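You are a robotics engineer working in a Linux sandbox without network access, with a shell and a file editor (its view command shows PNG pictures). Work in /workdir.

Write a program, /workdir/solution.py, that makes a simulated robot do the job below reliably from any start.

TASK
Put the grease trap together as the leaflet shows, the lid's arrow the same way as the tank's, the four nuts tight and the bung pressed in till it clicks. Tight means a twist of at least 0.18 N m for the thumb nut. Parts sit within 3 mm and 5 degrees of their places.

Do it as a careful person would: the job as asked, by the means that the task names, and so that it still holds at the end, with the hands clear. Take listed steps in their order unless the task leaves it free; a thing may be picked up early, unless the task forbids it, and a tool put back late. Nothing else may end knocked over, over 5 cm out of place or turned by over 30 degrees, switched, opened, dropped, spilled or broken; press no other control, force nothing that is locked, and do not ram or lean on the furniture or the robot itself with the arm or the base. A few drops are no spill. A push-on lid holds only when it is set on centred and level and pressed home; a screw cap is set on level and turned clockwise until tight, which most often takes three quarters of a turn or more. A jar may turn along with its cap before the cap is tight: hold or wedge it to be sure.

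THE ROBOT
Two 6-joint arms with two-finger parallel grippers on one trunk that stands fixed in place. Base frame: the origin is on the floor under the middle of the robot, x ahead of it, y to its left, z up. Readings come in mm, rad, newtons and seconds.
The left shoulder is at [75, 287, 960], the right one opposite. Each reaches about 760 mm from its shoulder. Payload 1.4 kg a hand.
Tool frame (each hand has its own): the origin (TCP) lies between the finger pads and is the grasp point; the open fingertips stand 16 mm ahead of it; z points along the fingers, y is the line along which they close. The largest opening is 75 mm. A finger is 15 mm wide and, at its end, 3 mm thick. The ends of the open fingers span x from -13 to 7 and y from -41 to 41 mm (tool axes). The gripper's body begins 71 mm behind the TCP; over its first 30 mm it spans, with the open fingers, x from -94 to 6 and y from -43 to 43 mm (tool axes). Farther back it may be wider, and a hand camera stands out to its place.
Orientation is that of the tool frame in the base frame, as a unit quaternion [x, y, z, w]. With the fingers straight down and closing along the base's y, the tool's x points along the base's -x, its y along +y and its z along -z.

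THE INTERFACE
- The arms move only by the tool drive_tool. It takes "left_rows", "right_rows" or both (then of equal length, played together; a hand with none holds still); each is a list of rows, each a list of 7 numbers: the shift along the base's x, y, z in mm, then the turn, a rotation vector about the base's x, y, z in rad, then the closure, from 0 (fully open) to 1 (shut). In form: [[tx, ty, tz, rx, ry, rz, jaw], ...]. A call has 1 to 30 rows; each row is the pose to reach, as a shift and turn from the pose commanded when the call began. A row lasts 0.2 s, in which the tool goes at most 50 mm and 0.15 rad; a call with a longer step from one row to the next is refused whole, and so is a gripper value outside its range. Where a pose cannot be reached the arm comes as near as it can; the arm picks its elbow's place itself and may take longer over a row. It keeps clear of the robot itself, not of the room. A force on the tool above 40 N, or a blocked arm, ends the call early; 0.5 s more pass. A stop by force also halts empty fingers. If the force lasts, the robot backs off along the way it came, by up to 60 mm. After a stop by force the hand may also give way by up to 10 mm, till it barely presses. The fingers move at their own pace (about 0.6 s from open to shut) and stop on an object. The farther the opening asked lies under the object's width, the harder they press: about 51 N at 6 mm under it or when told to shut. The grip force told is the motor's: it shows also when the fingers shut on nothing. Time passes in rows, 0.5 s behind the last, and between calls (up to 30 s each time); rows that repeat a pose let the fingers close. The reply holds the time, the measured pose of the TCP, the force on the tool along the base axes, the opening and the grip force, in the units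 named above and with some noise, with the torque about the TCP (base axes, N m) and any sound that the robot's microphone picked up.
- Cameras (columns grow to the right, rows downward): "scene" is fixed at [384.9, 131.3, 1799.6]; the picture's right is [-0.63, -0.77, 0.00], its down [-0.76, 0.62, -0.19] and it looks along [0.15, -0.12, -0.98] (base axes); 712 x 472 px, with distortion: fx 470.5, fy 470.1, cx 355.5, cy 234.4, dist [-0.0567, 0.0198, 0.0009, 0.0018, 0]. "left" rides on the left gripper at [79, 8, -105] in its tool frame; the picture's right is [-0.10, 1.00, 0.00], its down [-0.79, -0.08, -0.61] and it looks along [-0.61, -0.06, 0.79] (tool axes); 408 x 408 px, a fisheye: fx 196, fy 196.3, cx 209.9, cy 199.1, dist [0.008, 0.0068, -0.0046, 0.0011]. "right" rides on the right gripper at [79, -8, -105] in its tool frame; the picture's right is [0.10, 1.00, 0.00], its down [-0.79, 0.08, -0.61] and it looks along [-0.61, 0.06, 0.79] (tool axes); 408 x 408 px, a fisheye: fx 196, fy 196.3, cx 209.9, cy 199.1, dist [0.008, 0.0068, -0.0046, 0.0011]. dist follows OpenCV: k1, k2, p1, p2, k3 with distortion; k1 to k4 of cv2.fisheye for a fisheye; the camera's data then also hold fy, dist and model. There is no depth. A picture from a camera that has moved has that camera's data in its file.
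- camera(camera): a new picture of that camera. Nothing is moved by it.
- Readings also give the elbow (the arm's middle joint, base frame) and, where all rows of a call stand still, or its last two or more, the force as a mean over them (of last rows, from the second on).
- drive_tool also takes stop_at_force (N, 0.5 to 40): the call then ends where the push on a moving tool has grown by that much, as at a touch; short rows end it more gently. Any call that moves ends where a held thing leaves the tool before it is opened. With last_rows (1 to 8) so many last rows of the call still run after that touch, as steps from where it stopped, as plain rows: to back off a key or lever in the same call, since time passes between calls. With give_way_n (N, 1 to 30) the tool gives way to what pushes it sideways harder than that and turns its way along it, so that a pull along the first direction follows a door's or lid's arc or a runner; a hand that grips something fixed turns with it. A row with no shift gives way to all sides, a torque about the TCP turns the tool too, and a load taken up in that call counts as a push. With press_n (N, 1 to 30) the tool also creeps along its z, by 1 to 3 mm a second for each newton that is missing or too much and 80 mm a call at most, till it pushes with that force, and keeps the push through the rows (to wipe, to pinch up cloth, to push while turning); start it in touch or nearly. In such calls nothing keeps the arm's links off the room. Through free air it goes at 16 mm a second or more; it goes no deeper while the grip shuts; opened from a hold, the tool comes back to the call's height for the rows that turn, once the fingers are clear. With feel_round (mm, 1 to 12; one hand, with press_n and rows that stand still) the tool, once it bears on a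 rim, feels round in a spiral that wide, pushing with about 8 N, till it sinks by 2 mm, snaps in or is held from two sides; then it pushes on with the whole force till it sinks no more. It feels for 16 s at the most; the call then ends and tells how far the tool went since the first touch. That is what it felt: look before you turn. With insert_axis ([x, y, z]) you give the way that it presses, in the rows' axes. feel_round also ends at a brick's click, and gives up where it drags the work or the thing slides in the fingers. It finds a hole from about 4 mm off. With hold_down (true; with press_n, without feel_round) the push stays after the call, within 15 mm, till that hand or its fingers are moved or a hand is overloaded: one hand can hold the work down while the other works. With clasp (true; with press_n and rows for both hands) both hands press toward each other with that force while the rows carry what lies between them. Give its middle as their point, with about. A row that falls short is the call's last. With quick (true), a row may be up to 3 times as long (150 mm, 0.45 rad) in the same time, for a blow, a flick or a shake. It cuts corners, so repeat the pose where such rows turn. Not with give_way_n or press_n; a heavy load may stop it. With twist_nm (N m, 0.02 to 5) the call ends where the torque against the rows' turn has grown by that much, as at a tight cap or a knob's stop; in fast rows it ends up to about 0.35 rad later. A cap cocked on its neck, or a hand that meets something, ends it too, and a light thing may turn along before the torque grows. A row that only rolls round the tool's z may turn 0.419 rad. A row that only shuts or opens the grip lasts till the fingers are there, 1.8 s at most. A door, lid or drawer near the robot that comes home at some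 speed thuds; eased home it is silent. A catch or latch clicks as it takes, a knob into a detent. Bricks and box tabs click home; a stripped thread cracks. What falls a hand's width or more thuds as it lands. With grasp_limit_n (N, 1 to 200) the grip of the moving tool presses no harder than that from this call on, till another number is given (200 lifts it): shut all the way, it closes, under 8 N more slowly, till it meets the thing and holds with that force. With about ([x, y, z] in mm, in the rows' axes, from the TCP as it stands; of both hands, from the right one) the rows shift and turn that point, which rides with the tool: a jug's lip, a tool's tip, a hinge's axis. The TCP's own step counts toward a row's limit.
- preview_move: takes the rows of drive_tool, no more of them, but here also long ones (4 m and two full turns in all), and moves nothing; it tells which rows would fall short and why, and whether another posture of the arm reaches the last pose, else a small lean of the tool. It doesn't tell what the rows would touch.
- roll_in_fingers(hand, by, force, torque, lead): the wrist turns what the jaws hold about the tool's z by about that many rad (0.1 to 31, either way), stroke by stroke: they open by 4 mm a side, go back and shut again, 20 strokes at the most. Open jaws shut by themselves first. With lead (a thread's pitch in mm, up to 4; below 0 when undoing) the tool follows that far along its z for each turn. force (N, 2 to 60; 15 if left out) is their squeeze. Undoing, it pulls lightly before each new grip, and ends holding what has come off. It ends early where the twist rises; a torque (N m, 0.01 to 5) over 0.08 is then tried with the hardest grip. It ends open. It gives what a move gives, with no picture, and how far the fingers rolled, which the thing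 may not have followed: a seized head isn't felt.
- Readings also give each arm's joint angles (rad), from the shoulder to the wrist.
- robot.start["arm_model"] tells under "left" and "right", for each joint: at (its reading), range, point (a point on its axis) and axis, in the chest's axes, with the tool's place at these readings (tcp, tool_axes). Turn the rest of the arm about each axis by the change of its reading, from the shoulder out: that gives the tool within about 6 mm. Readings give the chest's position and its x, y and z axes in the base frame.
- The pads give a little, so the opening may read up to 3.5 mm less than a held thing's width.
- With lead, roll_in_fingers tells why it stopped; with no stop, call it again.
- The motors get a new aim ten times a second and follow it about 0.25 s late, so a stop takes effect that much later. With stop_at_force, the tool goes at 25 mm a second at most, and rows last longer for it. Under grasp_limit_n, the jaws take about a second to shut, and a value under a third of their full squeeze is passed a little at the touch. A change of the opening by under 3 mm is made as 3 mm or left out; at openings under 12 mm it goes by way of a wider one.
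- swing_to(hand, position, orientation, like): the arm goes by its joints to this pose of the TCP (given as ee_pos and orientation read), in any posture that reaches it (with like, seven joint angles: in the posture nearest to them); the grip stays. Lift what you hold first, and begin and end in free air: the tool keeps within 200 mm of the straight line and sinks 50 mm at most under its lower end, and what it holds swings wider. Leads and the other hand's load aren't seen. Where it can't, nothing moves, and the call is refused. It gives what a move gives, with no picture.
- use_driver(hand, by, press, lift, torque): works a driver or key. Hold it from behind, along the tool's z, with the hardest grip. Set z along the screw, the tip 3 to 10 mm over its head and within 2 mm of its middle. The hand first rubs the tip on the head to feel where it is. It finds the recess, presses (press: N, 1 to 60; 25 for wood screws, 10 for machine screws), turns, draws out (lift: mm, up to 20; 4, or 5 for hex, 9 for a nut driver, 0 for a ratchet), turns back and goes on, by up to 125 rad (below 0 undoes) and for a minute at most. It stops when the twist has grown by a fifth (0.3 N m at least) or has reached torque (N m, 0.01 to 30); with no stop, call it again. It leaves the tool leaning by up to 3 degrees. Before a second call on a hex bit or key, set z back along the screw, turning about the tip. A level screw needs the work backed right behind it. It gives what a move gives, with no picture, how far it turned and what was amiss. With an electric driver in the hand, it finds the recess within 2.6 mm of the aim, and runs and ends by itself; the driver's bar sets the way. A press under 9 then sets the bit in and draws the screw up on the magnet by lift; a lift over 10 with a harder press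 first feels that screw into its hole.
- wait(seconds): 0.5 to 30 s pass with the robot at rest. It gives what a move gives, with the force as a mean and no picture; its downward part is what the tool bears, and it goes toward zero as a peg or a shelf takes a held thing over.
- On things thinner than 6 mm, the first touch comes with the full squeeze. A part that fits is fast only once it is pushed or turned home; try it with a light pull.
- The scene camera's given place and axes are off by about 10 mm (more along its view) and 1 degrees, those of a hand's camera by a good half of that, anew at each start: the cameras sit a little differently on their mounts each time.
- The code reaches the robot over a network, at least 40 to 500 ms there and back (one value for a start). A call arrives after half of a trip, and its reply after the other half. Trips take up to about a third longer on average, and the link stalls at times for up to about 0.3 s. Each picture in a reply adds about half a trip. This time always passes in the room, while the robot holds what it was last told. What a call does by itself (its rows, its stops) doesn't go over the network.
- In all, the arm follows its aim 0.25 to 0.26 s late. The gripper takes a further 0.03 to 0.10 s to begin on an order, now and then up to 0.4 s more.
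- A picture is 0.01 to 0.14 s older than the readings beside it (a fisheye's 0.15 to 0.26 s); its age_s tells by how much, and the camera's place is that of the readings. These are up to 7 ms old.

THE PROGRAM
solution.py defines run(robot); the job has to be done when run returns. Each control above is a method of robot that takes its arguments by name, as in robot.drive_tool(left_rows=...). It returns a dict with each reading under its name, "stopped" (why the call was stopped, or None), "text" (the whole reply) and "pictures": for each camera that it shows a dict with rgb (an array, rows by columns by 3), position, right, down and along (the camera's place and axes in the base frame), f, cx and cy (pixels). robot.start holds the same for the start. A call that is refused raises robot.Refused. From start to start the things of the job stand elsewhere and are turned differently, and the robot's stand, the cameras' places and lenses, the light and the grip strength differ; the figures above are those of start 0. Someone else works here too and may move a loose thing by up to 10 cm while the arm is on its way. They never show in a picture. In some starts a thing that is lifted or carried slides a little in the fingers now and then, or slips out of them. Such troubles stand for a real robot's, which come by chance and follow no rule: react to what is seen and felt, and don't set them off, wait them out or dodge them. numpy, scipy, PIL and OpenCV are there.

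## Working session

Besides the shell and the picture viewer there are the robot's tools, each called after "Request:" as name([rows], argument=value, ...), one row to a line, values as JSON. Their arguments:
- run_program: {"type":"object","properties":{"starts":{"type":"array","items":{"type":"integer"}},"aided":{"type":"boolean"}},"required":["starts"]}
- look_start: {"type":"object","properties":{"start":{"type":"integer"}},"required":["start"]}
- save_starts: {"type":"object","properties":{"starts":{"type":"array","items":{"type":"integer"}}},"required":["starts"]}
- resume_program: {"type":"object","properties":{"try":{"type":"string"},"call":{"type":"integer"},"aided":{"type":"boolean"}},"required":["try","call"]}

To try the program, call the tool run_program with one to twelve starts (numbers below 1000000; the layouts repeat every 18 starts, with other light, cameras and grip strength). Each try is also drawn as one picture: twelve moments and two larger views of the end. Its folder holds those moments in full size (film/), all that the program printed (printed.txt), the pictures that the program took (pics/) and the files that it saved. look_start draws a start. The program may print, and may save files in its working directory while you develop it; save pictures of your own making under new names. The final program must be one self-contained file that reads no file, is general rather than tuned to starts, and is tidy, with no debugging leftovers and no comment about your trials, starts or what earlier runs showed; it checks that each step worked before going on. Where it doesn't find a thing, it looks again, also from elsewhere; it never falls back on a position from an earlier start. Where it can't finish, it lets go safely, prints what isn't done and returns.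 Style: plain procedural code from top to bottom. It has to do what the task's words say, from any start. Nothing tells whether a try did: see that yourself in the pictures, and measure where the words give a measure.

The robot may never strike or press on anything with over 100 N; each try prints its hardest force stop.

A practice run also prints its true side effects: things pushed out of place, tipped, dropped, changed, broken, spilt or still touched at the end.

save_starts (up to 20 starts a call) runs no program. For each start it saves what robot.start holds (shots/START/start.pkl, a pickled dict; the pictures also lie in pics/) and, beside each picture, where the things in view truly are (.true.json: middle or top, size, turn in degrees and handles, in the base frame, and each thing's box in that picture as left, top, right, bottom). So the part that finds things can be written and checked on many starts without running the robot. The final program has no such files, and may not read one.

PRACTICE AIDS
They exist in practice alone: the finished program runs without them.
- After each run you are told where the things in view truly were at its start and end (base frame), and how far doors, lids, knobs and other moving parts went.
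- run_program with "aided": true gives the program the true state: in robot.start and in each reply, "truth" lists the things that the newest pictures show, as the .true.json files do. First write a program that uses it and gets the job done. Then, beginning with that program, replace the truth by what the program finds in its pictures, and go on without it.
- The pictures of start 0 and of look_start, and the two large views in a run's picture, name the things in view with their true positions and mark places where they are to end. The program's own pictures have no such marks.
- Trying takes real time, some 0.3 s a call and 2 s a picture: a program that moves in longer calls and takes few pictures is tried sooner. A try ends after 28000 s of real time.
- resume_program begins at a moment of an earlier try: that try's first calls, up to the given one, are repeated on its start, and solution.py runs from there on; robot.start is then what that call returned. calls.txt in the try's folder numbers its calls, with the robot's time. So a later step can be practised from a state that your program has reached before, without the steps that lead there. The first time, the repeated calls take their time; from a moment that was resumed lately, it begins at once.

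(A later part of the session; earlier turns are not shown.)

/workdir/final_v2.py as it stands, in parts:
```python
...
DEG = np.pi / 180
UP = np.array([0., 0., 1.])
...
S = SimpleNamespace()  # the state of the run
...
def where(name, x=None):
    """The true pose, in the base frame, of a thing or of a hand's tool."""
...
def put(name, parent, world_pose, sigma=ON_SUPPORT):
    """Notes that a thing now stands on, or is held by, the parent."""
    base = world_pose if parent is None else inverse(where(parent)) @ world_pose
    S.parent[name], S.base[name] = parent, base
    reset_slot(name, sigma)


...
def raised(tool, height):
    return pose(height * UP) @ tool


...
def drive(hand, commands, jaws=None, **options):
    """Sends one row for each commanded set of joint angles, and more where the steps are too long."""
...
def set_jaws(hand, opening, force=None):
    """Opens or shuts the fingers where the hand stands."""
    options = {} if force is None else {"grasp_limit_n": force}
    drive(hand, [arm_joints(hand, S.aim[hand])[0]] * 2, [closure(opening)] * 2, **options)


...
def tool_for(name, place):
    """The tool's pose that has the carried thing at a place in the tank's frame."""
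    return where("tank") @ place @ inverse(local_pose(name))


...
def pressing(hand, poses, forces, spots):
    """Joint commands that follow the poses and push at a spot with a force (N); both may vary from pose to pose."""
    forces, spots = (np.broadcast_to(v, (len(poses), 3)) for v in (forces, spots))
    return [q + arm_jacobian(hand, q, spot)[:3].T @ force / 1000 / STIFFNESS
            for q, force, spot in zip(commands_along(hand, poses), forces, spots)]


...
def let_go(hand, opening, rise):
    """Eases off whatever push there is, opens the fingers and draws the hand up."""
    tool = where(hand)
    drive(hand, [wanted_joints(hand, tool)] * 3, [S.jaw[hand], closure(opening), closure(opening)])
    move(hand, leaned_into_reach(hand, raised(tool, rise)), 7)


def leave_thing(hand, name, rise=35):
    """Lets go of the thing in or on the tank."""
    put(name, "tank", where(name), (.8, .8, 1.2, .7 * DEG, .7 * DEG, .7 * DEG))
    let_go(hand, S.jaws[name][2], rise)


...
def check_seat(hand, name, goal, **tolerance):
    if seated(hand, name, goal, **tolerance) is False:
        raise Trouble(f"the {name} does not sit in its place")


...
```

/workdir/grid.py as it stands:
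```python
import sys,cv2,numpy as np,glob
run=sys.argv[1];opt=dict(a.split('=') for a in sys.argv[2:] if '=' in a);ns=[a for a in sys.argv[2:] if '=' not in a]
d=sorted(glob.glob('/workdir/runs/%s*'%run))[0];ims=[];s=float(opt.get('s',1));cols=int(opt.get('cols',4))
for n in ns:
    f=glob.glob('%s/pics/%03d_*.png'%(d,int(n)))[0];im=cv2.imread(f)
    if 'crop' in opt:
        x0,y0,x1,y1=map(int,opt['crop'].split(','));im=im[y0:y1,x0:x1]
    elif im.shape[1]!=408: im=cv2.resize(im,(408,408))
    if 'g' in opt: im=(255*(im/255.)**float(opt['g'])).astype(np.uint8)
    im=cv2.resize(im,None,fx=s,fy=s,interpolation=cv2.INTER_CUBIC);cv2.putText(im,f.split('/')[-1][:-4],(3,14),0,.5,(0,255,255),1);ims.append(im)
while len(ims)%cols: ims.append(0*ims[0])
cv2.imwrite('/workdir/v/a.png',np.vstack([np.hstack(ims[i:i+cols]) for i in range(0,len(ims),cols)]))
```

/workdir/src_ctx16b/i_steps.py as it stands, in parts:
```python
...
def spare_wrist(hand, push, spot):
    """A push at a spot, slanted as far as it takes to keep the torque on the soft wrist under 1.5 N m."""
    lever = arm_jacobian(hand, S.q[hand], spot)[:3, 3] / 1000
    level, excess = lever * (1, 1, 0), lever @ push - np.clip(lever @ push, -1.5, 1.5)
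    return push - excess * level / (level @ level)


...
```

```bash
cd /workdir && sed -n '/^def pressing/,/^def [a-z_]*(/p;/^def spare_wrist/,/^def [a-z_]*(/p;/^def leave_thing/,/^def [a-z_]*(/p;/^def check_seat/,/^def [a-z_]*(/p;/^def line_up/,/^def [a-z_]*(/p;/^def off(/,/^def [a-z_]*(/p;/^def watch/,/^def [a-z_]*(/p;/^def drive(/,/^def [a-z_]*(/p;/^def guide/,/^def [a-z_]*(/p' final_v2.py; python3 grid.py 103_start286 825 831 833 836 838 840 842 844 848 crop=110,90,310,290 s=2 cols=5
```

```text
def drive(hand, commands, jaws=None, **options):
    """Sends one row for each commanded set of joint angles, and more where the steps are too long."""
    jaws = [S.jaw[hand]] * len(commands) if jaws is None else jaws
    steps, last, pace = [], arm_joints(hand, S.aim[hand])[0], 3 if options.get("quick") else 1
    for q, jaw in zip(commands, jaws):
        q = np.clip(q, JOINT_LOW + (.01, .01, .3, .01, .01, .01), JOINT_HIGH - .01)
        gap = between(arm_chain(hand, last)[0], arm_chain(hand, q)[0])
        size = max(np.linalg.norm(gap[:3]) / 44, np.linalg.norm(gap[3:]) / .135, abs(q - last).max() / .25)
        count = int(size / pace) + 1
        steps += [(arm_chain(hand, last + (q - last) * k / count)[0], jaw) for k in range(1, count + 1)]
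        last = q
    while steps:
        start, rows = S.aim[hand], []
        while steps and len(rows) < 30 and np.linalg.norm(between(start, steps[0][0])[3:]) < 2.8:
            aim, jaw = steps.pop(0)
            shift, turn = aim[:3, 3] - start[:3, 3], turn_vector(aim[:3, :3] @ start[:3, :3].T)
            rows.append([float(v) for v in (*shift, *turn, jaw)])
        try:
            reply = S.robot.drive_tool(**{hand + "_rows": rows}, **options)
        except S.robot.Refused as refusal:
            raise Trouble(f"a move was refused: {refusal}")
        S.aim[hand], S.jaw[hand] = aim, jaw
        take_reply(reply)
        if reply["stopped"] or "out of reach" in reply["text"]:
            S.aim[hand], S.adrift[hand] = arm_chain(hand, S.q[hand])[0], True
        if reply["stopped"]:
            raise Trouble(f"the {hand} arm was stopped: {reply['stopped']}")


def anchor(hand):
def watch(hand, *names, load=True):
    """Looks at the tank, which a touch may have shifted, at the named things, and at what the hand carries."""
    loosen("tank", (.4, .4, 0, 0, 0, .1 * DEG))
    found = look(hand, "tank", *names)
    name = held_by(hand)
    if name and not in_fingers(hand, name):
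        raise Trouble(f"the {name} has left the fingers")
    if name and load and name not in SLOT_X:
        see_load(S.picture)
    return found


def check_arrow(picture):
def off(name, place):
    """How far a thing is from a place in the tank's frame: level, in height, and in tilt."""
    gap = between(where("tank") @ place, where(name))
    return np.hypot(gap[0], gap[1]), gap[2], np.hypot(gap[3], gap[4])


def carry(hand, name, place):
def line_up(hand, name, place, level, angle, load=True):
    """Lowers the carried thing to a place and corrects it by sight."""
    watch(hand, load=load)
    guide(hand, name, [place], 7)
    for _ in range(4):
        watch(hand, load=load)
        aim, point = tool_for(name, place), local_pose(name)[:3, 3]
        if (np.array(miss(hand, aim, point)) <= (1.2 * level, 3.5, 1.2 * angle)).all():
            break
        settle(hand, aim, level, 3, angle, point)


def guide(hand, name, places, step=5, spot=(0, 0, 0), push=(0, 0, 0)):
def guide(hand, name, places, step=5, spot=(0, 0, 0), push=(0, 0, 0)):
    """Leads the carried thing through places, with a push (N) at a spot of it; places and push in the tank's frame."""
    poses = way_through([where(hand)] + [tool_for(name, place) for place in places], step) or [where(hand)]
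    spots = [apply(tool @ local_pose(name), spot) for tool in poses]
    drive(hand, pressing(hand, poses, where("tank")[:3, :3] @ push, spots))


def pressing(hand, poses, forces, spots):
def pressing(hand, poses, forces, spots):
    """Joint commands that follow the poses and push at a spot with a force (N); both may vary from pose to pose."""
    forces, spots = (np.broadcast_to(v, (len(poses), 3)) for v in (forces, spots))
    return [q + arm_jacobian(hand, q, spot)[:3].T @ force / 1000 / STIFFNESS
            for q, force, spot in zip(commands_along(hand, poses), forces, spots)]


def jiggle(hand, name, place, spot, force, size, turn=0., rows=28, push=(0, 0, 0)):
def leave_thing(hand, name, rise=35):
    """Lets go of the thing in or on the tank."""
    put(name, "tank", where(name), (.8, .8, 1.2, .7 * DEG, .7 * DEG, .7 * DEG))
    let_go(hand, S.jaws[name][2], rise)


def seated(hand, name, goal, level=2.5, height=4.5):
def check_seat(hand, name, goal, **tolerance):
    if seated(hand, name, goal, **tolerance) is False:
        raise Trouble(f"the {name} does not sit in its place")


def check_inside(hand, name, goal, sigma, **tolerance):
def spare_wrist(hand, push, spot):
    """A push at a spot, slanted as far as it takes to keep the torque on the soft wrist under 1.5 N m."""
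    lever = arm_jacobian(hand, S.q[hand], spot)[:3, 3] / 1000
    level, excess = lever * (1, 1, 0), lever @ push - np.clip(lever @ push, -1.5, 1.5)
    return push - excess * level / (level @ level)


def press_home(hand, name, place):Traceback (most recent call last):
  File "/workdir/grid.py", line 5, in <module>
    f=glob.glob('%s/pics/%03d_*.png'%(d,int(n)))[0];im=cv2.imread(f)
      ~~~~~~~~~~~~~~~~~~~~~~~~~~~~~~~~~~~~~~~~~~^^^
IndexError: list index out of range
```

```bash
cd /workdir && ls runs/103_start286/pics | grep png | sort -n | tail -22 | tr '\n' ' '; N=$(ls runs/103_start286/pics | grep png | sort -n | tail -15 | cut -d_ -f1 | tr '\n' ' '); python3 grid.py 103_start286 $N crop=130,100,290,260 s=2 cols=5 g=0.8
```

```text
843_left.png 848_left.png 850_left.png 852_left.png 854_left.png 857_left.png 860_left.png 864_left.png 866_left.png 867_left.png 869_left.png 874_left.png 879_left.png 885_left.png 891_left.png 893_left.png 896_left.png 898_left.png 900_left.png 902_left.png 904_left.png 908_left.png 
```

View /workdir/v/a.png

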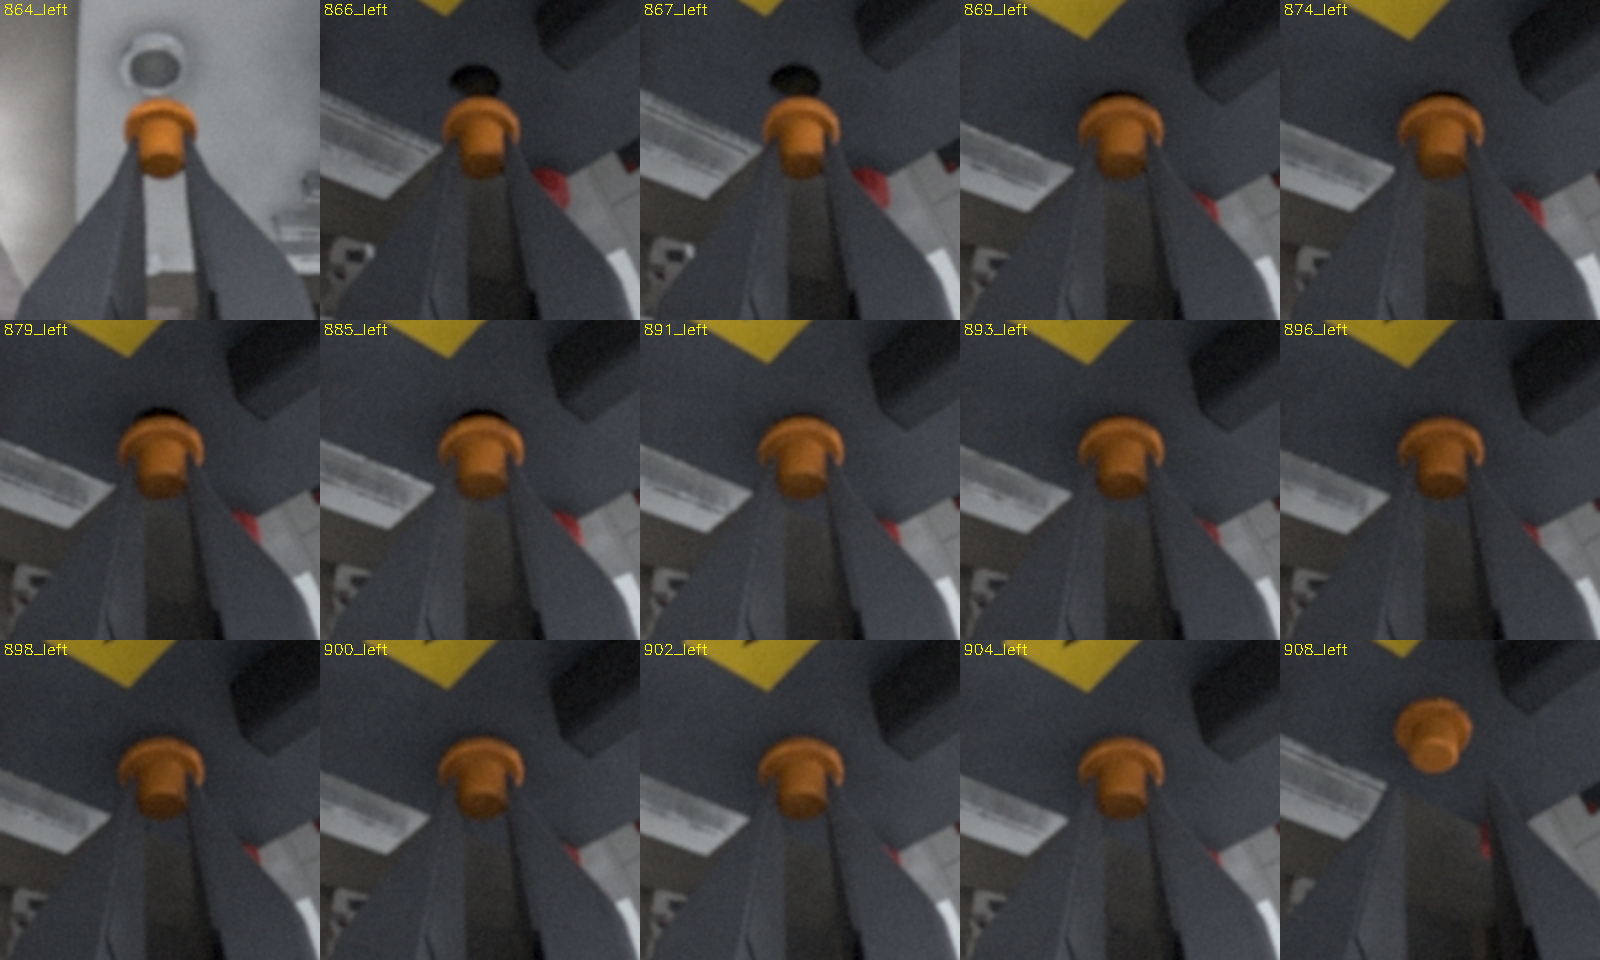

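```bash
cd /workdir && cp solution.py dev/measure_stub2.py && cat > solution.py <<'E'
import numpy as np
def show(robot,tag,r=None):
    L=robot.camera(camera='left')['truth']+robot.camera(camera='scene')['truth']
    b=next((t for t in L if 'bung' in t['name']),None)
    print(tag,b and {k:b[k] for k in ('centre','tilt','foot_top_z','size')}, r and (r.get('heard'),r['left_contact_force'],r['left_opening'],r['left_ee_pos'],r['stopped']))
def run(robot):
    show(robot,'at snap',robot.start)
    r=robot.drive_tool(left_rows=[[0,0,10,0,0,0,1]]*2+[[0,0,10,0,0,0,.6]]*4);show(robot,'opened',r)
    r=robot.drive_tool(left_rows=[[0,0,20,0,0,0,.6],[0,0,40,0,0,0,.6],[0,0,50,0,0,0,.6]]);show(robot,'lifted',r)
    r=robot.drive_tool(left_rows=[[0,0,0,0,0,0,1]]*5);show(robot,'shut',r)
    for k in range(9):
        r=robot.drive_tool(left_rows=[[0,0,-4,0,0,0,1],[0,0,-7,0,0,0,1],[0,0,-7,0,0,0,1]]);show(robot,'down %d'%k,r)
        if r['stopped'] or abs(r['left_contact_force'][2])>28: break
    r=robot.drive_tool(left_rows=[[0,0,20,0,0,0,1],[0,0,40,0,0,0,1],[0,0,60,0,0,0,1]]);show(robot,'lifted',r)
E
```

```text
(no output)
```

Request:
resume_program(try="103_start286", call=845, aided=true)

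```text
start 286: the program ran to its end; ended at 1350 s after 41 calls; force stops 0; side effects: none; picture: runs/108_start286/film.png
truly, at the start (base frame, mm): grease trap tank middle [489.0, 391.0, 818.0], turned -48.0 degrees; perforated screen middle [702.0, 193.0, 797.0], turned -48.0 degrees; arched baffle middle [635.0, 267.0, 798.0], turned -48.0 degrees; low weir middle [668.0, 230.0, 788.0], turned -48.0 degrees; crumb strainer middle [547.0, 154.0, 798.0], turned 42.0 degrees; outlet pipe middle [621.0, 72.0, 792.0], turned -48.0 degrees; trap lid middle [281.0, 556.0, 768.0], turned 42.0 degrees; thumb nut middle [296.0, 385.0, 761.0], turned -48.0 degrees; thumb nut middle [336.0, 340.0, 761.0], turned -48.0 degrees; thumb nut middle [377.0, 296.0, 761.0], turned -48.0 degrees; thumb nut middle [417.0, 252.0, 761.0], turned -48.0 degrees; inspection bung middle [458.0, 207.0, 765.0], turned -48.0 degrees; white parts board middle [458.0, 363.0, 754.0], turned -48.0 degrees; grease trap leaflet middle [620.0, 603.0, 873.0], turned -43.0 degrees; tart middle [200.0, 741.0, 754.0], turned -168.0 degrees
truly, at the end (base frame, mm): grease trap tank middle [488.0, 391.0, 818.0], turned -48.0 degrees; trap lid middle [489.0, 392.0, 881.0], turned -48.0 degrees; thumb nut middle [506.0, 262.0, 880.0], turned -44.0 degrees; thumb nut middle [471.0, 521.0, 880.0], turned -14.0 degrees; inspection bung middle [543.0, 333.0, 877.0], turned -25.0 degrees; white parts board middle [458.0, 363.0, 754.0], turned -48.0 degrees; grease trap leaflet middle [620.0, 603.0, 873.0], turned -43.0 degrees
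at snap {'centre': [542.0, 333.0, 878.0], 'tilt': 4, 'foot_top_z': [864.0, 891.0], 'size': [30.0, 30.0, 24.0]} ('snap', [-1.2, 0.5, 14.4], 16.4, [539.7, 333.2, 889.3], None)
opened {'centre': [543.0, 333.0, 877.0], 'tilt': 1, 'foot_top_z': [865.0, 889.0], 'size': [30.0, 30.0, 24.0]} (None, [-1.1, -0.2, 10.4], 30.4, [538.3, 331.2, 888.6], None)
lifted {'centre': [542.0, 333.0, 877.0], 'tilt': 1, 'foot_top_z': [865.0, 889.0], 'size': [30.0, 30.0, 24.0]} (None, [-7.9, -1.5, -2.1], 30.4, [500.7, 328.3, 899.8], None)
shut {'centre': [542.0, 333.0, 877.0], 'tilt': 1, 'foot_top_z': [865.0, 889.0], 'size': [30.0, 30.0, 24.0]} (None, [-3.6, 0.0, -0.8], 0.0, [500.2, 328.2, 897.4], None)
down 0 {'centre': [542.0, 333.0, 877.0], 'tilt': 1, 'foot_top_z': [865.0, 889.0], 'size': [30.0, 30.0, 24.0]} (None, [1.0, 0.7, 0.9], 0.0, [501.6, 327.9, 894.3], None)
down 1 {'centre': [542.0, 333.0, 877.0], 'tilt': 1, 'foot_top_z': [865.0, 889.0], 'size': [30.0, 30.0, 24.0]} (None, [0.2, -0.3, 1.9], 0.0, [501.4, 327.8, 887.7], None)
down 2 {'centre': [542.0, 333.0, 877.0], 'tilt': 1, 'foot_top_z': [865.0, 889.0], 'size': [30.0, 30.0, 24.0]} (None, [3.7, 0.3, 5.7], 0.0, [501.5, 328.1, 886.9], None)
down 3 {'centre': [543.0, 333.0, 877.0], 'tilt': 1, 'foot_top_z': [865.0, 889.0], 'size': [30.0, 30.0, 24.0]} (None, [3.7, -0.4, 9.7], 0.0, [501.5, 328.0, 886.5], None)
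down 4 {'centre': [543.0, 333.0, 877.0], 'tilt': 1, 'foot_top_z': [865.0, 889.0], 'size': [30.0, 30.0, 24.0]} (None, [3.3, 0.4, 12.0], 0.0, [501.5, 327.9, 886.1], None)
down 5 {'centre': [543.0, 333.0, 877.0], 'tilt': 1, 'foot_top_z': [865.0, 889.0], 'size': [30.0, 30.0, 24.0]} (None, [2.4, 0.4, 15.2], 0.0, [501.5, 328.0, 885.8], None)
down 6 {'centre': [543.0, 333.0, 877.0], 'tilt': 1, 'foot_top_z': [865.0, 889.0], 'size': [30.0, 30.0, 24.0]} (None, [1.4, 0.0, 16.0], 0.0, [501.3, 328.2, 885.5], None)
down 7 {'centre': [543.0, 333.0, 877.0], 'tilt': 1, 'foot_top_z': [865.0, 889.0], 'size': [30.0, 30.0, 24.0]} (None, [0.8, 0.2, 18.1], 0.0, [501.3, 328.2, 885.1], None)
down 8 {'centre': [543.0, 333.0, 877.0], 'tilt': 1, 'foot_top_z': [865.0, 889.0], 'size': [30.0, 30.0, 24.0]} (None, [-0.3, 0.1, 21.4], 0.0, [501.5, 327.7, 884.6], None)
lifted {'centre': [543.0, 333.0, 877.0], 'tilt': 1, 'foot_top_z': [865.0, 889.0], 'size': [30.0, 30.0, 24.0]} (None, [-6.2, -0.9, -1.2], 0.0, [501.9, 327.8, 898.1], None)
```

```bash
cd /workdir && cp dev/measure_stub2.py solution.py && sed -n '/^def let_go/,/^def [a-z_]*(/p;/^def relax/,/^def [a-z_]*(/p;/^def closure/,/^def [a-z_]*(/p;/^def jaw_for/,/^def [a-z_]*(/p;/^def grip_above/,/^def [a-z_]*(/p;/^def seated/,/^def [a-z_]*(/p;/^def set_jaws/,/^def [a-z_]*(/p' final_v2.py; grep -n "JAWS = " -B4 -A4 final_v2.py; grep -n "^def " final_v2.py | awk '{print $2}' | cut -d'(' -f1 | tr '\n' ' '; cat build.py
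```

```text
def closure(opening):
    return float(np.clip(1 - opening / FULL_OPENING, 0, 1))


def drive(hand, commands, jaws=None, **options):
def set_jaws(hand, opening, force=None):
    """Opens or shuts the fingers where the hand stands."""
    options = {} if force is None else {"grasp_limit_n": force}
    drive(hand, [arm_joints(hand, S.aim[hand])[0]] * 2, [closure(opening)] * 2, **options)


# ---------------------------------------------------------------- finding the kit

def begin(robot):
def grip_above(height, tilt, bearing=0.):
    """The grip on an upright round thing that keeps the fingertips just above a height."""
    return grip_at((0, 0, height + 4.8 * np.cos(tilt) + 5.4 * np.sin(abs(tilt))), tilt, bearing)


def backed(tool, height):
def let_go(hand, opening, rise):
    """Eases off whatever push there is, opens the fingers and draws the hand up."""
    tool = where(hand)
    drive(hand, [wanted_joints(hand, tool)] * 3, [S.jaw[hand], closure(opening), closure(opening)])
    move(hand, leaned_into_reach(hand, raised(tool, rise)), 7)


def leave_thing(hand, name, rise=35):
def seated(hand, name, goal, level=2.5, height=4.5):
    """Looks whether a thing that was let go sits in its place; None if it is hidden."""
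    found = watch(hand, name)[name]
    return found and bool((np.array(off(name, goal)) < (level, height, 4 * DEG)).all())


def check_seat(hand, name, goal, **tolerance):
1264-ALL_ROUND, BOTH_WAYS = np.arange(0, 360, 15) * DEG, (0, np.pi)
1265-PAD = np.array([2., 0, 10])  # the middle of the pads' ends, in the tool's frame
1266-HARDEST = 200
1267-# For each thing: the opening to take it, the openings that hold it, the opening to leave it, its height above the pads.
1268:JAWS = {"strainer": (72, (48, 60), 63, 26), "pipe": (44, (23, 30), 35, 26), "lid": (34, (12, 18), 34, 30),
1269-        "bung": (36, (13, 19), 30, 25), **{name: (26, (1.2, 4.6), 14, 36) for name in SLOT_X},
1270-        **{nut: (42, (23.5, 30), 42, 25) for nut in NUTS}}
1271-JAWS_ON_HANDLE = (30, (8, 15), 24, 26)  # the strainer, taken by its handle
1272-
rot_x rot_y rot_z pose inverse apply nudge turn_vector between size_of unit heading edge rectangle circle outline_edges hull block shape prism mark rim walls plate notched placed joined camera_pose project hidden in_picture visible_samples edge_peaks edge_odds search_edges refine_edges fit_shape kit_shape shoulder arm_chain arm_jacobian arm_joints own_weight_torque tool_axes finger_outline gripper_solids arm_solids spread_points finger_points body_points reset_slot take_reply held_by load_torque trailing joint_error base_error true_joints local_pose where camera_at put loosen linearise absorb snapshot blockers try_fit see see_again see_kit see_fingers look solid_table obstacles distance fingers_at hand_points reach_margin leaned_into_reach raised wanted_joints closure drive anchor lead line commands_along move miss correction settle arc way_through out_from_under travel set_jaws begin colour_maps board_guesses find_board ground on_ground edge_layer edge_response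 scan riders best_guess search find seek grip_at grip_above backed hand_room room_from_above view_room blind ease opening_for stop_short leaving_ease stand alike_turns choose_grip park look_round use in_fingers holds_well see_load show_plate watch check_arrow confirm close_in get_round lift_out grasp grip_anew set_back rake_out take tool_for off carry line_up guide pressing jiggle let_go leave_thing seated check_seat check_inside recover turn_left_to swing_tank draw_near push_back fit_plate leave_strainer fit_strainer centre_strainer fit_pipe stud_depths thread_lid fit_lid stroke_range nut_gap twist stroke screw_down nut_on nut_styles set_nut fit_nut spare_wrist press_home fit_bung find_kit attempt finish run """build.py final | build.py dev/x.py [run call]"""
import sys,glob,base64,zlib
src=''.join(open(f).read() for f in sorted(glob.glob('/workdir/src/[a-z]_*.py')))
if sys.argv[1]=='final':
    src=''.join(l for l in src.splitlines(True) if not l.rstrip().endswith('#dev'))
else:
    src+=open('/workdir/dev/wrap.py').read()+open(sys.argv[1]).read()
    if len(sys.argv)>2:
        d=sorted(glob.glob('/workdir/runs/%s*'%sys.argv[2]))[0];print(d)
        src+='\nRESUME=(%d,%r)\n'%(int(sys.argv[3]),base64.b64encode(zlib.compress(open(d+'/ck_%s.pkl'%sys.argv[3],'rb').read())).decode())
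    src+='\nrun=_dev_run(run)\n'
open('/workdir/solution.py','w').write(src);compile(src,'s','exec')
```

Request:
resume_program(try="103_start286", call=849, aided=true)

```text
start 286: the program ran to its end; ended at 1334 s after 3 calls; force stops 0; side effects: none; picture: runs/109_start286/film.png
truly, at the start (base frame, mm): grease trap tank middle [489.0, 391.0, 818.0], turned -48.0 degrees; perforated screen middle [702.0, 193.0, 797.0], turned -48.0 degrees; arched baffle middle [635.0, 267.0, 798.0], turned -48.0 degrees; low weir middle [668.0, 230.0, 788.0], turned -48.0 degrees; crumb strainer middle [547.0, 154.0, 798.0], turned 42.0 degrees; outlet pipe middle [621.0, 72.0, 792.0], turned -48.0 degrees; trap lid middle [281.0, 556.0, 768.0], turned 42.0 degrees; thumb nut middle [296.0, 385.0, 761.0], turned -48.0 degrees; thumb nut middle [336.0, 340.0, 761.0], turned -48.0 degrees; thumb nut middle [377.0, 296.0, 761.0], turned -48.0 degrees; thumb nut middle [417.0, 252.0, 761.0], turned -48.0 degrees; inspection bung middle [458.0, 207.0, 765.0], turned -48.0 degrees; white parts board middle [458.0, 363.0, 754.0], turned -48.0 degrees; grease trap leaflet middle [620.0, 603.0, 873.0], turned -43.0 degrees; tart middle [200.0, 741.0, 754.0], turned -168.0 degrees
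truly, at the end (base frame, mm): grease trap tank middle [488.0, 391.0, 818.0], turned -48.0 degrees; trap lid middle [489.0, 392.0, 881.0], turned -48.0 degrees; thumb nut middle [361.0, 422.0, 880.0], turned -15.0 degrees; thumb nut middle [506.0, 262.0, 880.0], turned -44.0 degrees; thumb nut middle [616.0, 361.0, 880.0], turned -107.0 degrees; thumb nut middle [471.0, 521.0, 880.0], turned -14.0 degrees; inspection bung middle [542.0, 333.0, 878.0], turned -26.0 degrees; white parts board middle [458.0, 363.0, 754.0], turned -48.0 degrees; grease trap leaflet middle [620.0, 603.0, 873.0], turned -43.0 degrees; tart middle [200.0, 741.0, 754.0], turned -168.0 degrees
heard: None
screen hidden; baffle hidden; weir hidden; strainer hidden; pipe hidden; 
on lid: [(' nut', -108.0, -74.0, 880.0, 0), (' nut', -108.0, 74.0, 880.0, 0), (' nut', 108.0, -73.0, 880.0, 0), (' nut', 108.0, 75.0, 880.0, 0), ('bung', 79.0, 1.0, 878.0, 3)]
```

```bash
cd /workdir && cp -r src src_ctx17 && python3 build.py final && cmp solution.py final_v2.py && echo "src == final_v2" && sed -n '/^def spare_wrist/,/^# ------/p' src/i_steps.py | head -70; sed -n '/^def take_reply/,/^def load_torque/p;/^def recover/,/^def turn_left_to/p;/^def take(/,/^def tool_for/p' final_v2.py
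```

```text
src == final_v2
def spare_wrist(hand, push, spot):
    """A push at a spot, slanted as far as it takes to keep the torque on the soft wrist under 1.5 N m."""
    lever = arm_jacobian(hand, S.q[hand], spot)[:3, 3] / 1000
    level, excess = lever * (1, 1, 0), lever @ push - np.clip(lever @ push, -1.5, 1.5)
    return push - excess * level / (level @ level)


def press_home(hand, name, place):
    """Presses the bung down harder and harder while it sinks; tells whether it has clicked."""
    guide(hand, name, [raised(place, 1)], .6)
    heights = []
    for force in (1, 5, 9, *range(12, 29, 2)):
        spot = where(name)[:3, 3]
        drive(hand, pressing(hand, [tool_for(name, raised(place, 1))] * 2, spare_wrist(hand, -force * UP, spot), spot))
        if "snap" in S.reply.get("heard", ""):
            return True
        watch(hand, load=False)
        heights.append(off(name, place)[1])
        log("press", force, np.array(off(name, place)), *rd(hand))  #dev
        if force > 13 and heights[0] - heights[-1] < 1:
            break
    return False


def fit_bung(name):
    """Sets the bung on its hole and presses it in; if it does not give, tries again a little aside."""
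    goal = GOAL[name]
    styles = [(grip_above(13, tilt * DEG), .15 * tilt) for tilt in range(0, 41, 5)]
    hand = take(name, styles, goal, 30)
    carry(hand, name, raised(goal, 32))
    for k in range(7):
        place = goal @ pose(rot_z(2.5 * k) @ (2.4 * min(k, 1), 0, 0))
        place = place @ pose(DEV.get('bung_off', (0, 0, 0)))  #dev
        line_up(hand, name, raised(place, 10), .5, .02)
        guide(hand, name, [raised(place, 5)], 1.5)
        line_up(hand, name, raised(place, 5), .7, .02, load=False)
        log("seat", np.array(off(name, place)))  #dev
        if press_home(hand, name, place):
            break
        move(hand, raised(where(hand), 9), 4)
    else:
        raise Trouble("the bung does not click in")
    leave_thing(hand, name, 25)
    put(name, "tank", where("tank") @ goal, (1, 1, 1.5, 1 * DEG, 1 * DEG, 1 * DEG))
    check_seat(hand, name, goal, level=4)


# ---------------------------------------------------------------- the job
def take_reply(reply):
    """Notes the readings; the play of a joint that has moved is less well known."""
    S.reply = reply
    for hand in HANDS:
        read = pose(reply[hand + "_ee_pos"], Rotation.from_quat(reply[hand + "_orientation"]).as_matrix())
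        q = np.array(reply[hand + "_joint angles"])[[0, 1, 3, 4, 5, 6]]
        tool = arm_chain(hand, q)[0]
        trust = np.array([8, 8, 8, 1200, 1200, 1200.])
        gap = np.r_[read[:3, 3] - tool[:3, 3], turn_vector(read[:3, :3] @ tool[:3, :3].T)] * trust
        J = arm_jacobian(hand, q) * trust[:, None]
        q = q + np.linalg.solve(J.T @ J + 1000. ** 2 * np.eye(6), J.T @ gap)
        k, keep = SLOTS[hand, "play"], np.exp(-np.maximum(abs(q - S.q.get(hand, q)) - .001, 0) / .1)
        S.x[k] *= keep
        S.cov[k, :] *= keep[:, None]
        S.cov[:, k] *= keep
        S.cov[k, k] += np.diag((1 - keep ** 2) * ARM_SIGMA["play"] ** 2)
        S.q[hand], S.opening[hand] = q, reply[hand + "_opening"]
        S.read[hand] = read
        S.aim.setdefault(hand, read)
        S.lag[hand] = trailing(hand)


def held_by(hand):
    return next((name for name, parent in S.parent.items() if parent == hand), None)


def load_torque(hand, q):
def take(name, styles, goal, rise):
    """Picks a thing up and tells with which hand.  One that is held already gets a new grip if it needs one."""
    hand, S.errand = S.parent[name], (goal, rise)
    if hand in HANDS:
        if name in SLOT_X or S.setbacks % 2 and holds_well(hand, name):
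            return hand
        set_back(hand, name)
    score, hand, grip, leave = choose_grip(name, styles, goal, rise)
    if hand not in S.oriented:
        use(hand)
        score, hand, grip, leave = choose_grip(name, styles, goal, rise)
    near_tank = (abs(apply(inverse(where("tank")), where(name)[:3, 3])[:2]) < WALL + 68).all()
    if name in SMALL and S.parent[name] == "board" and near_tank:
        tool, scene = stand(name) @ grip, obstacles("trunk", "board", *set(SMALL) & set(riders("board")))
        if room_from_above(tool, opening_for(name), scene) < 2 or blind(hand, name, tool, scene):
            rake_out(name)
            raise Trouble(f"the {name} stood too near the tank")
    if score < -100:
        raise Trouble(f"no hand reaches both the {name} and its place")
    close_in(hand, name, grip, opening_for(name), S.jaws[name][3])
    support = S.parent[name]
    grasp(hand, name, grip, leave)
    if support == "board" and name not in SLOT_X:
        move(hand, leaned_into_reach(hand, backed(where(hand), 12)), 7)
        look(hand, "board", name)
        see_load(S.picture)
    return hand


def tool_for(name, place):
def recover():
    """After a step went wrong, trusts the bearings less and brings the working hand into a safe state."""
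    hand = S.working
    if hand is None:
        return
    S.cov[SLOTS[hand, "offset"], SLOTS[hand, "offset"]] += .003 ** 2 * np.eye(6)
    loosen("tank", (1.5, 1.5, 0, 0, 0, .4 * DEG))
    name = held_by(hand)
    if name and not in_fingers(hand, name):
        last = where(name)
        put(name, "board", on_ground(last[:3, 3], heading(last[:3, 0])))
        let_go(hand, max(S.jaws[name][2], 20), 50)
        seek(hand, name)
    elif name:
        move(hand, leaned_into_reach(hand, raised(where(hand), 20)), 7)
    else:
        let_go(hand, S.opening[hand] + 12 * (S.jaw[hand] > .99), 50)


# ---------------------------------------------------------------- bringing the far studs within reach

def turn_left_to(axes):
```

```bash
cd /workdir && python3 - <<'E'
p='src/i_steps.py';s=open(p).read()
s=s.replace('''def press_home(hand, name, place):
''','''def bear_down(hand, name, place, force):
    spot = where(name)[:3, 3]
    drive(hand, pressing(hand, [tool_for(name, raised(place, 1))] * 2, spare_wrist(hand, -force * UP, spot), spot))


def press_home(hand, name, place):
''')
old='''        spot = where(name)[:3, 3]
        drive(hand, pressing(hand, [tool_for(name, raised(place, 1))] * 2, spare_wrist(hand, -force * UP, spot), spot))
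        if "snap"'''
assert s.count(old)==1
s=s.replace(old,'''        bear_down(hand, name, place, force)
        if "snap"''')
old='''    leave_thing(hand, name, 25)
    put(name, "tank", where("tank") @ goal, (1, 1, 1.5, 1 * DEG, 1 * DEG, 1 * DEG))
    check_seat(hand, name, goal, level=4)
'''
assert s.count(old)==1
s=s.replace(old,'''    bear_down(hand, name, place, 10)
    put(name, "tank", where("tank") @ goal, (1, 1, 1.5, 1 * DEG, 1 * DEG, 1 * DEG))
    set_jaws(hand, 22)  # off the knob, the fingertips press the flange flat
    let_go(hand, S.jaws[name][2], 25)
    check_seat(hand, name, goal, level=4)
''')
open(p,'w').write(s)
E
python3 build.py final && cp solution.py final_v3.py && diff final_v2.py final_v3.py
```

```text
2122a2123,2127
> def bear_down(hand, name, place, force):
>     spot = where(name)[:3, 3]
>     drive(hand, pressing(hand, [tool_for(name, raised(place, 1))] * 2, spare_wrist(hand, -force * UP, spot), spot))
> 
> 
2128,2129c2133
<         spot = where(name)[:3, 3]
<         drive(hand, pressing(hand, [tool_for(name, raised(place, 1))] * 2, spare_wrist(hand, -force * UP, spot), spot))
---
>         bear_down(hand, name, place, force)
2155c2159
<     leave_thing(hand, name, 25)
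---
>     bear_down(hand, name, place, 10)
2156a2161,2162
>     set_jaws(hand, 22)  # off the knob, the fingertips press the flange flat
>     let_go(hand, S.jaws[name][2], 25)
```

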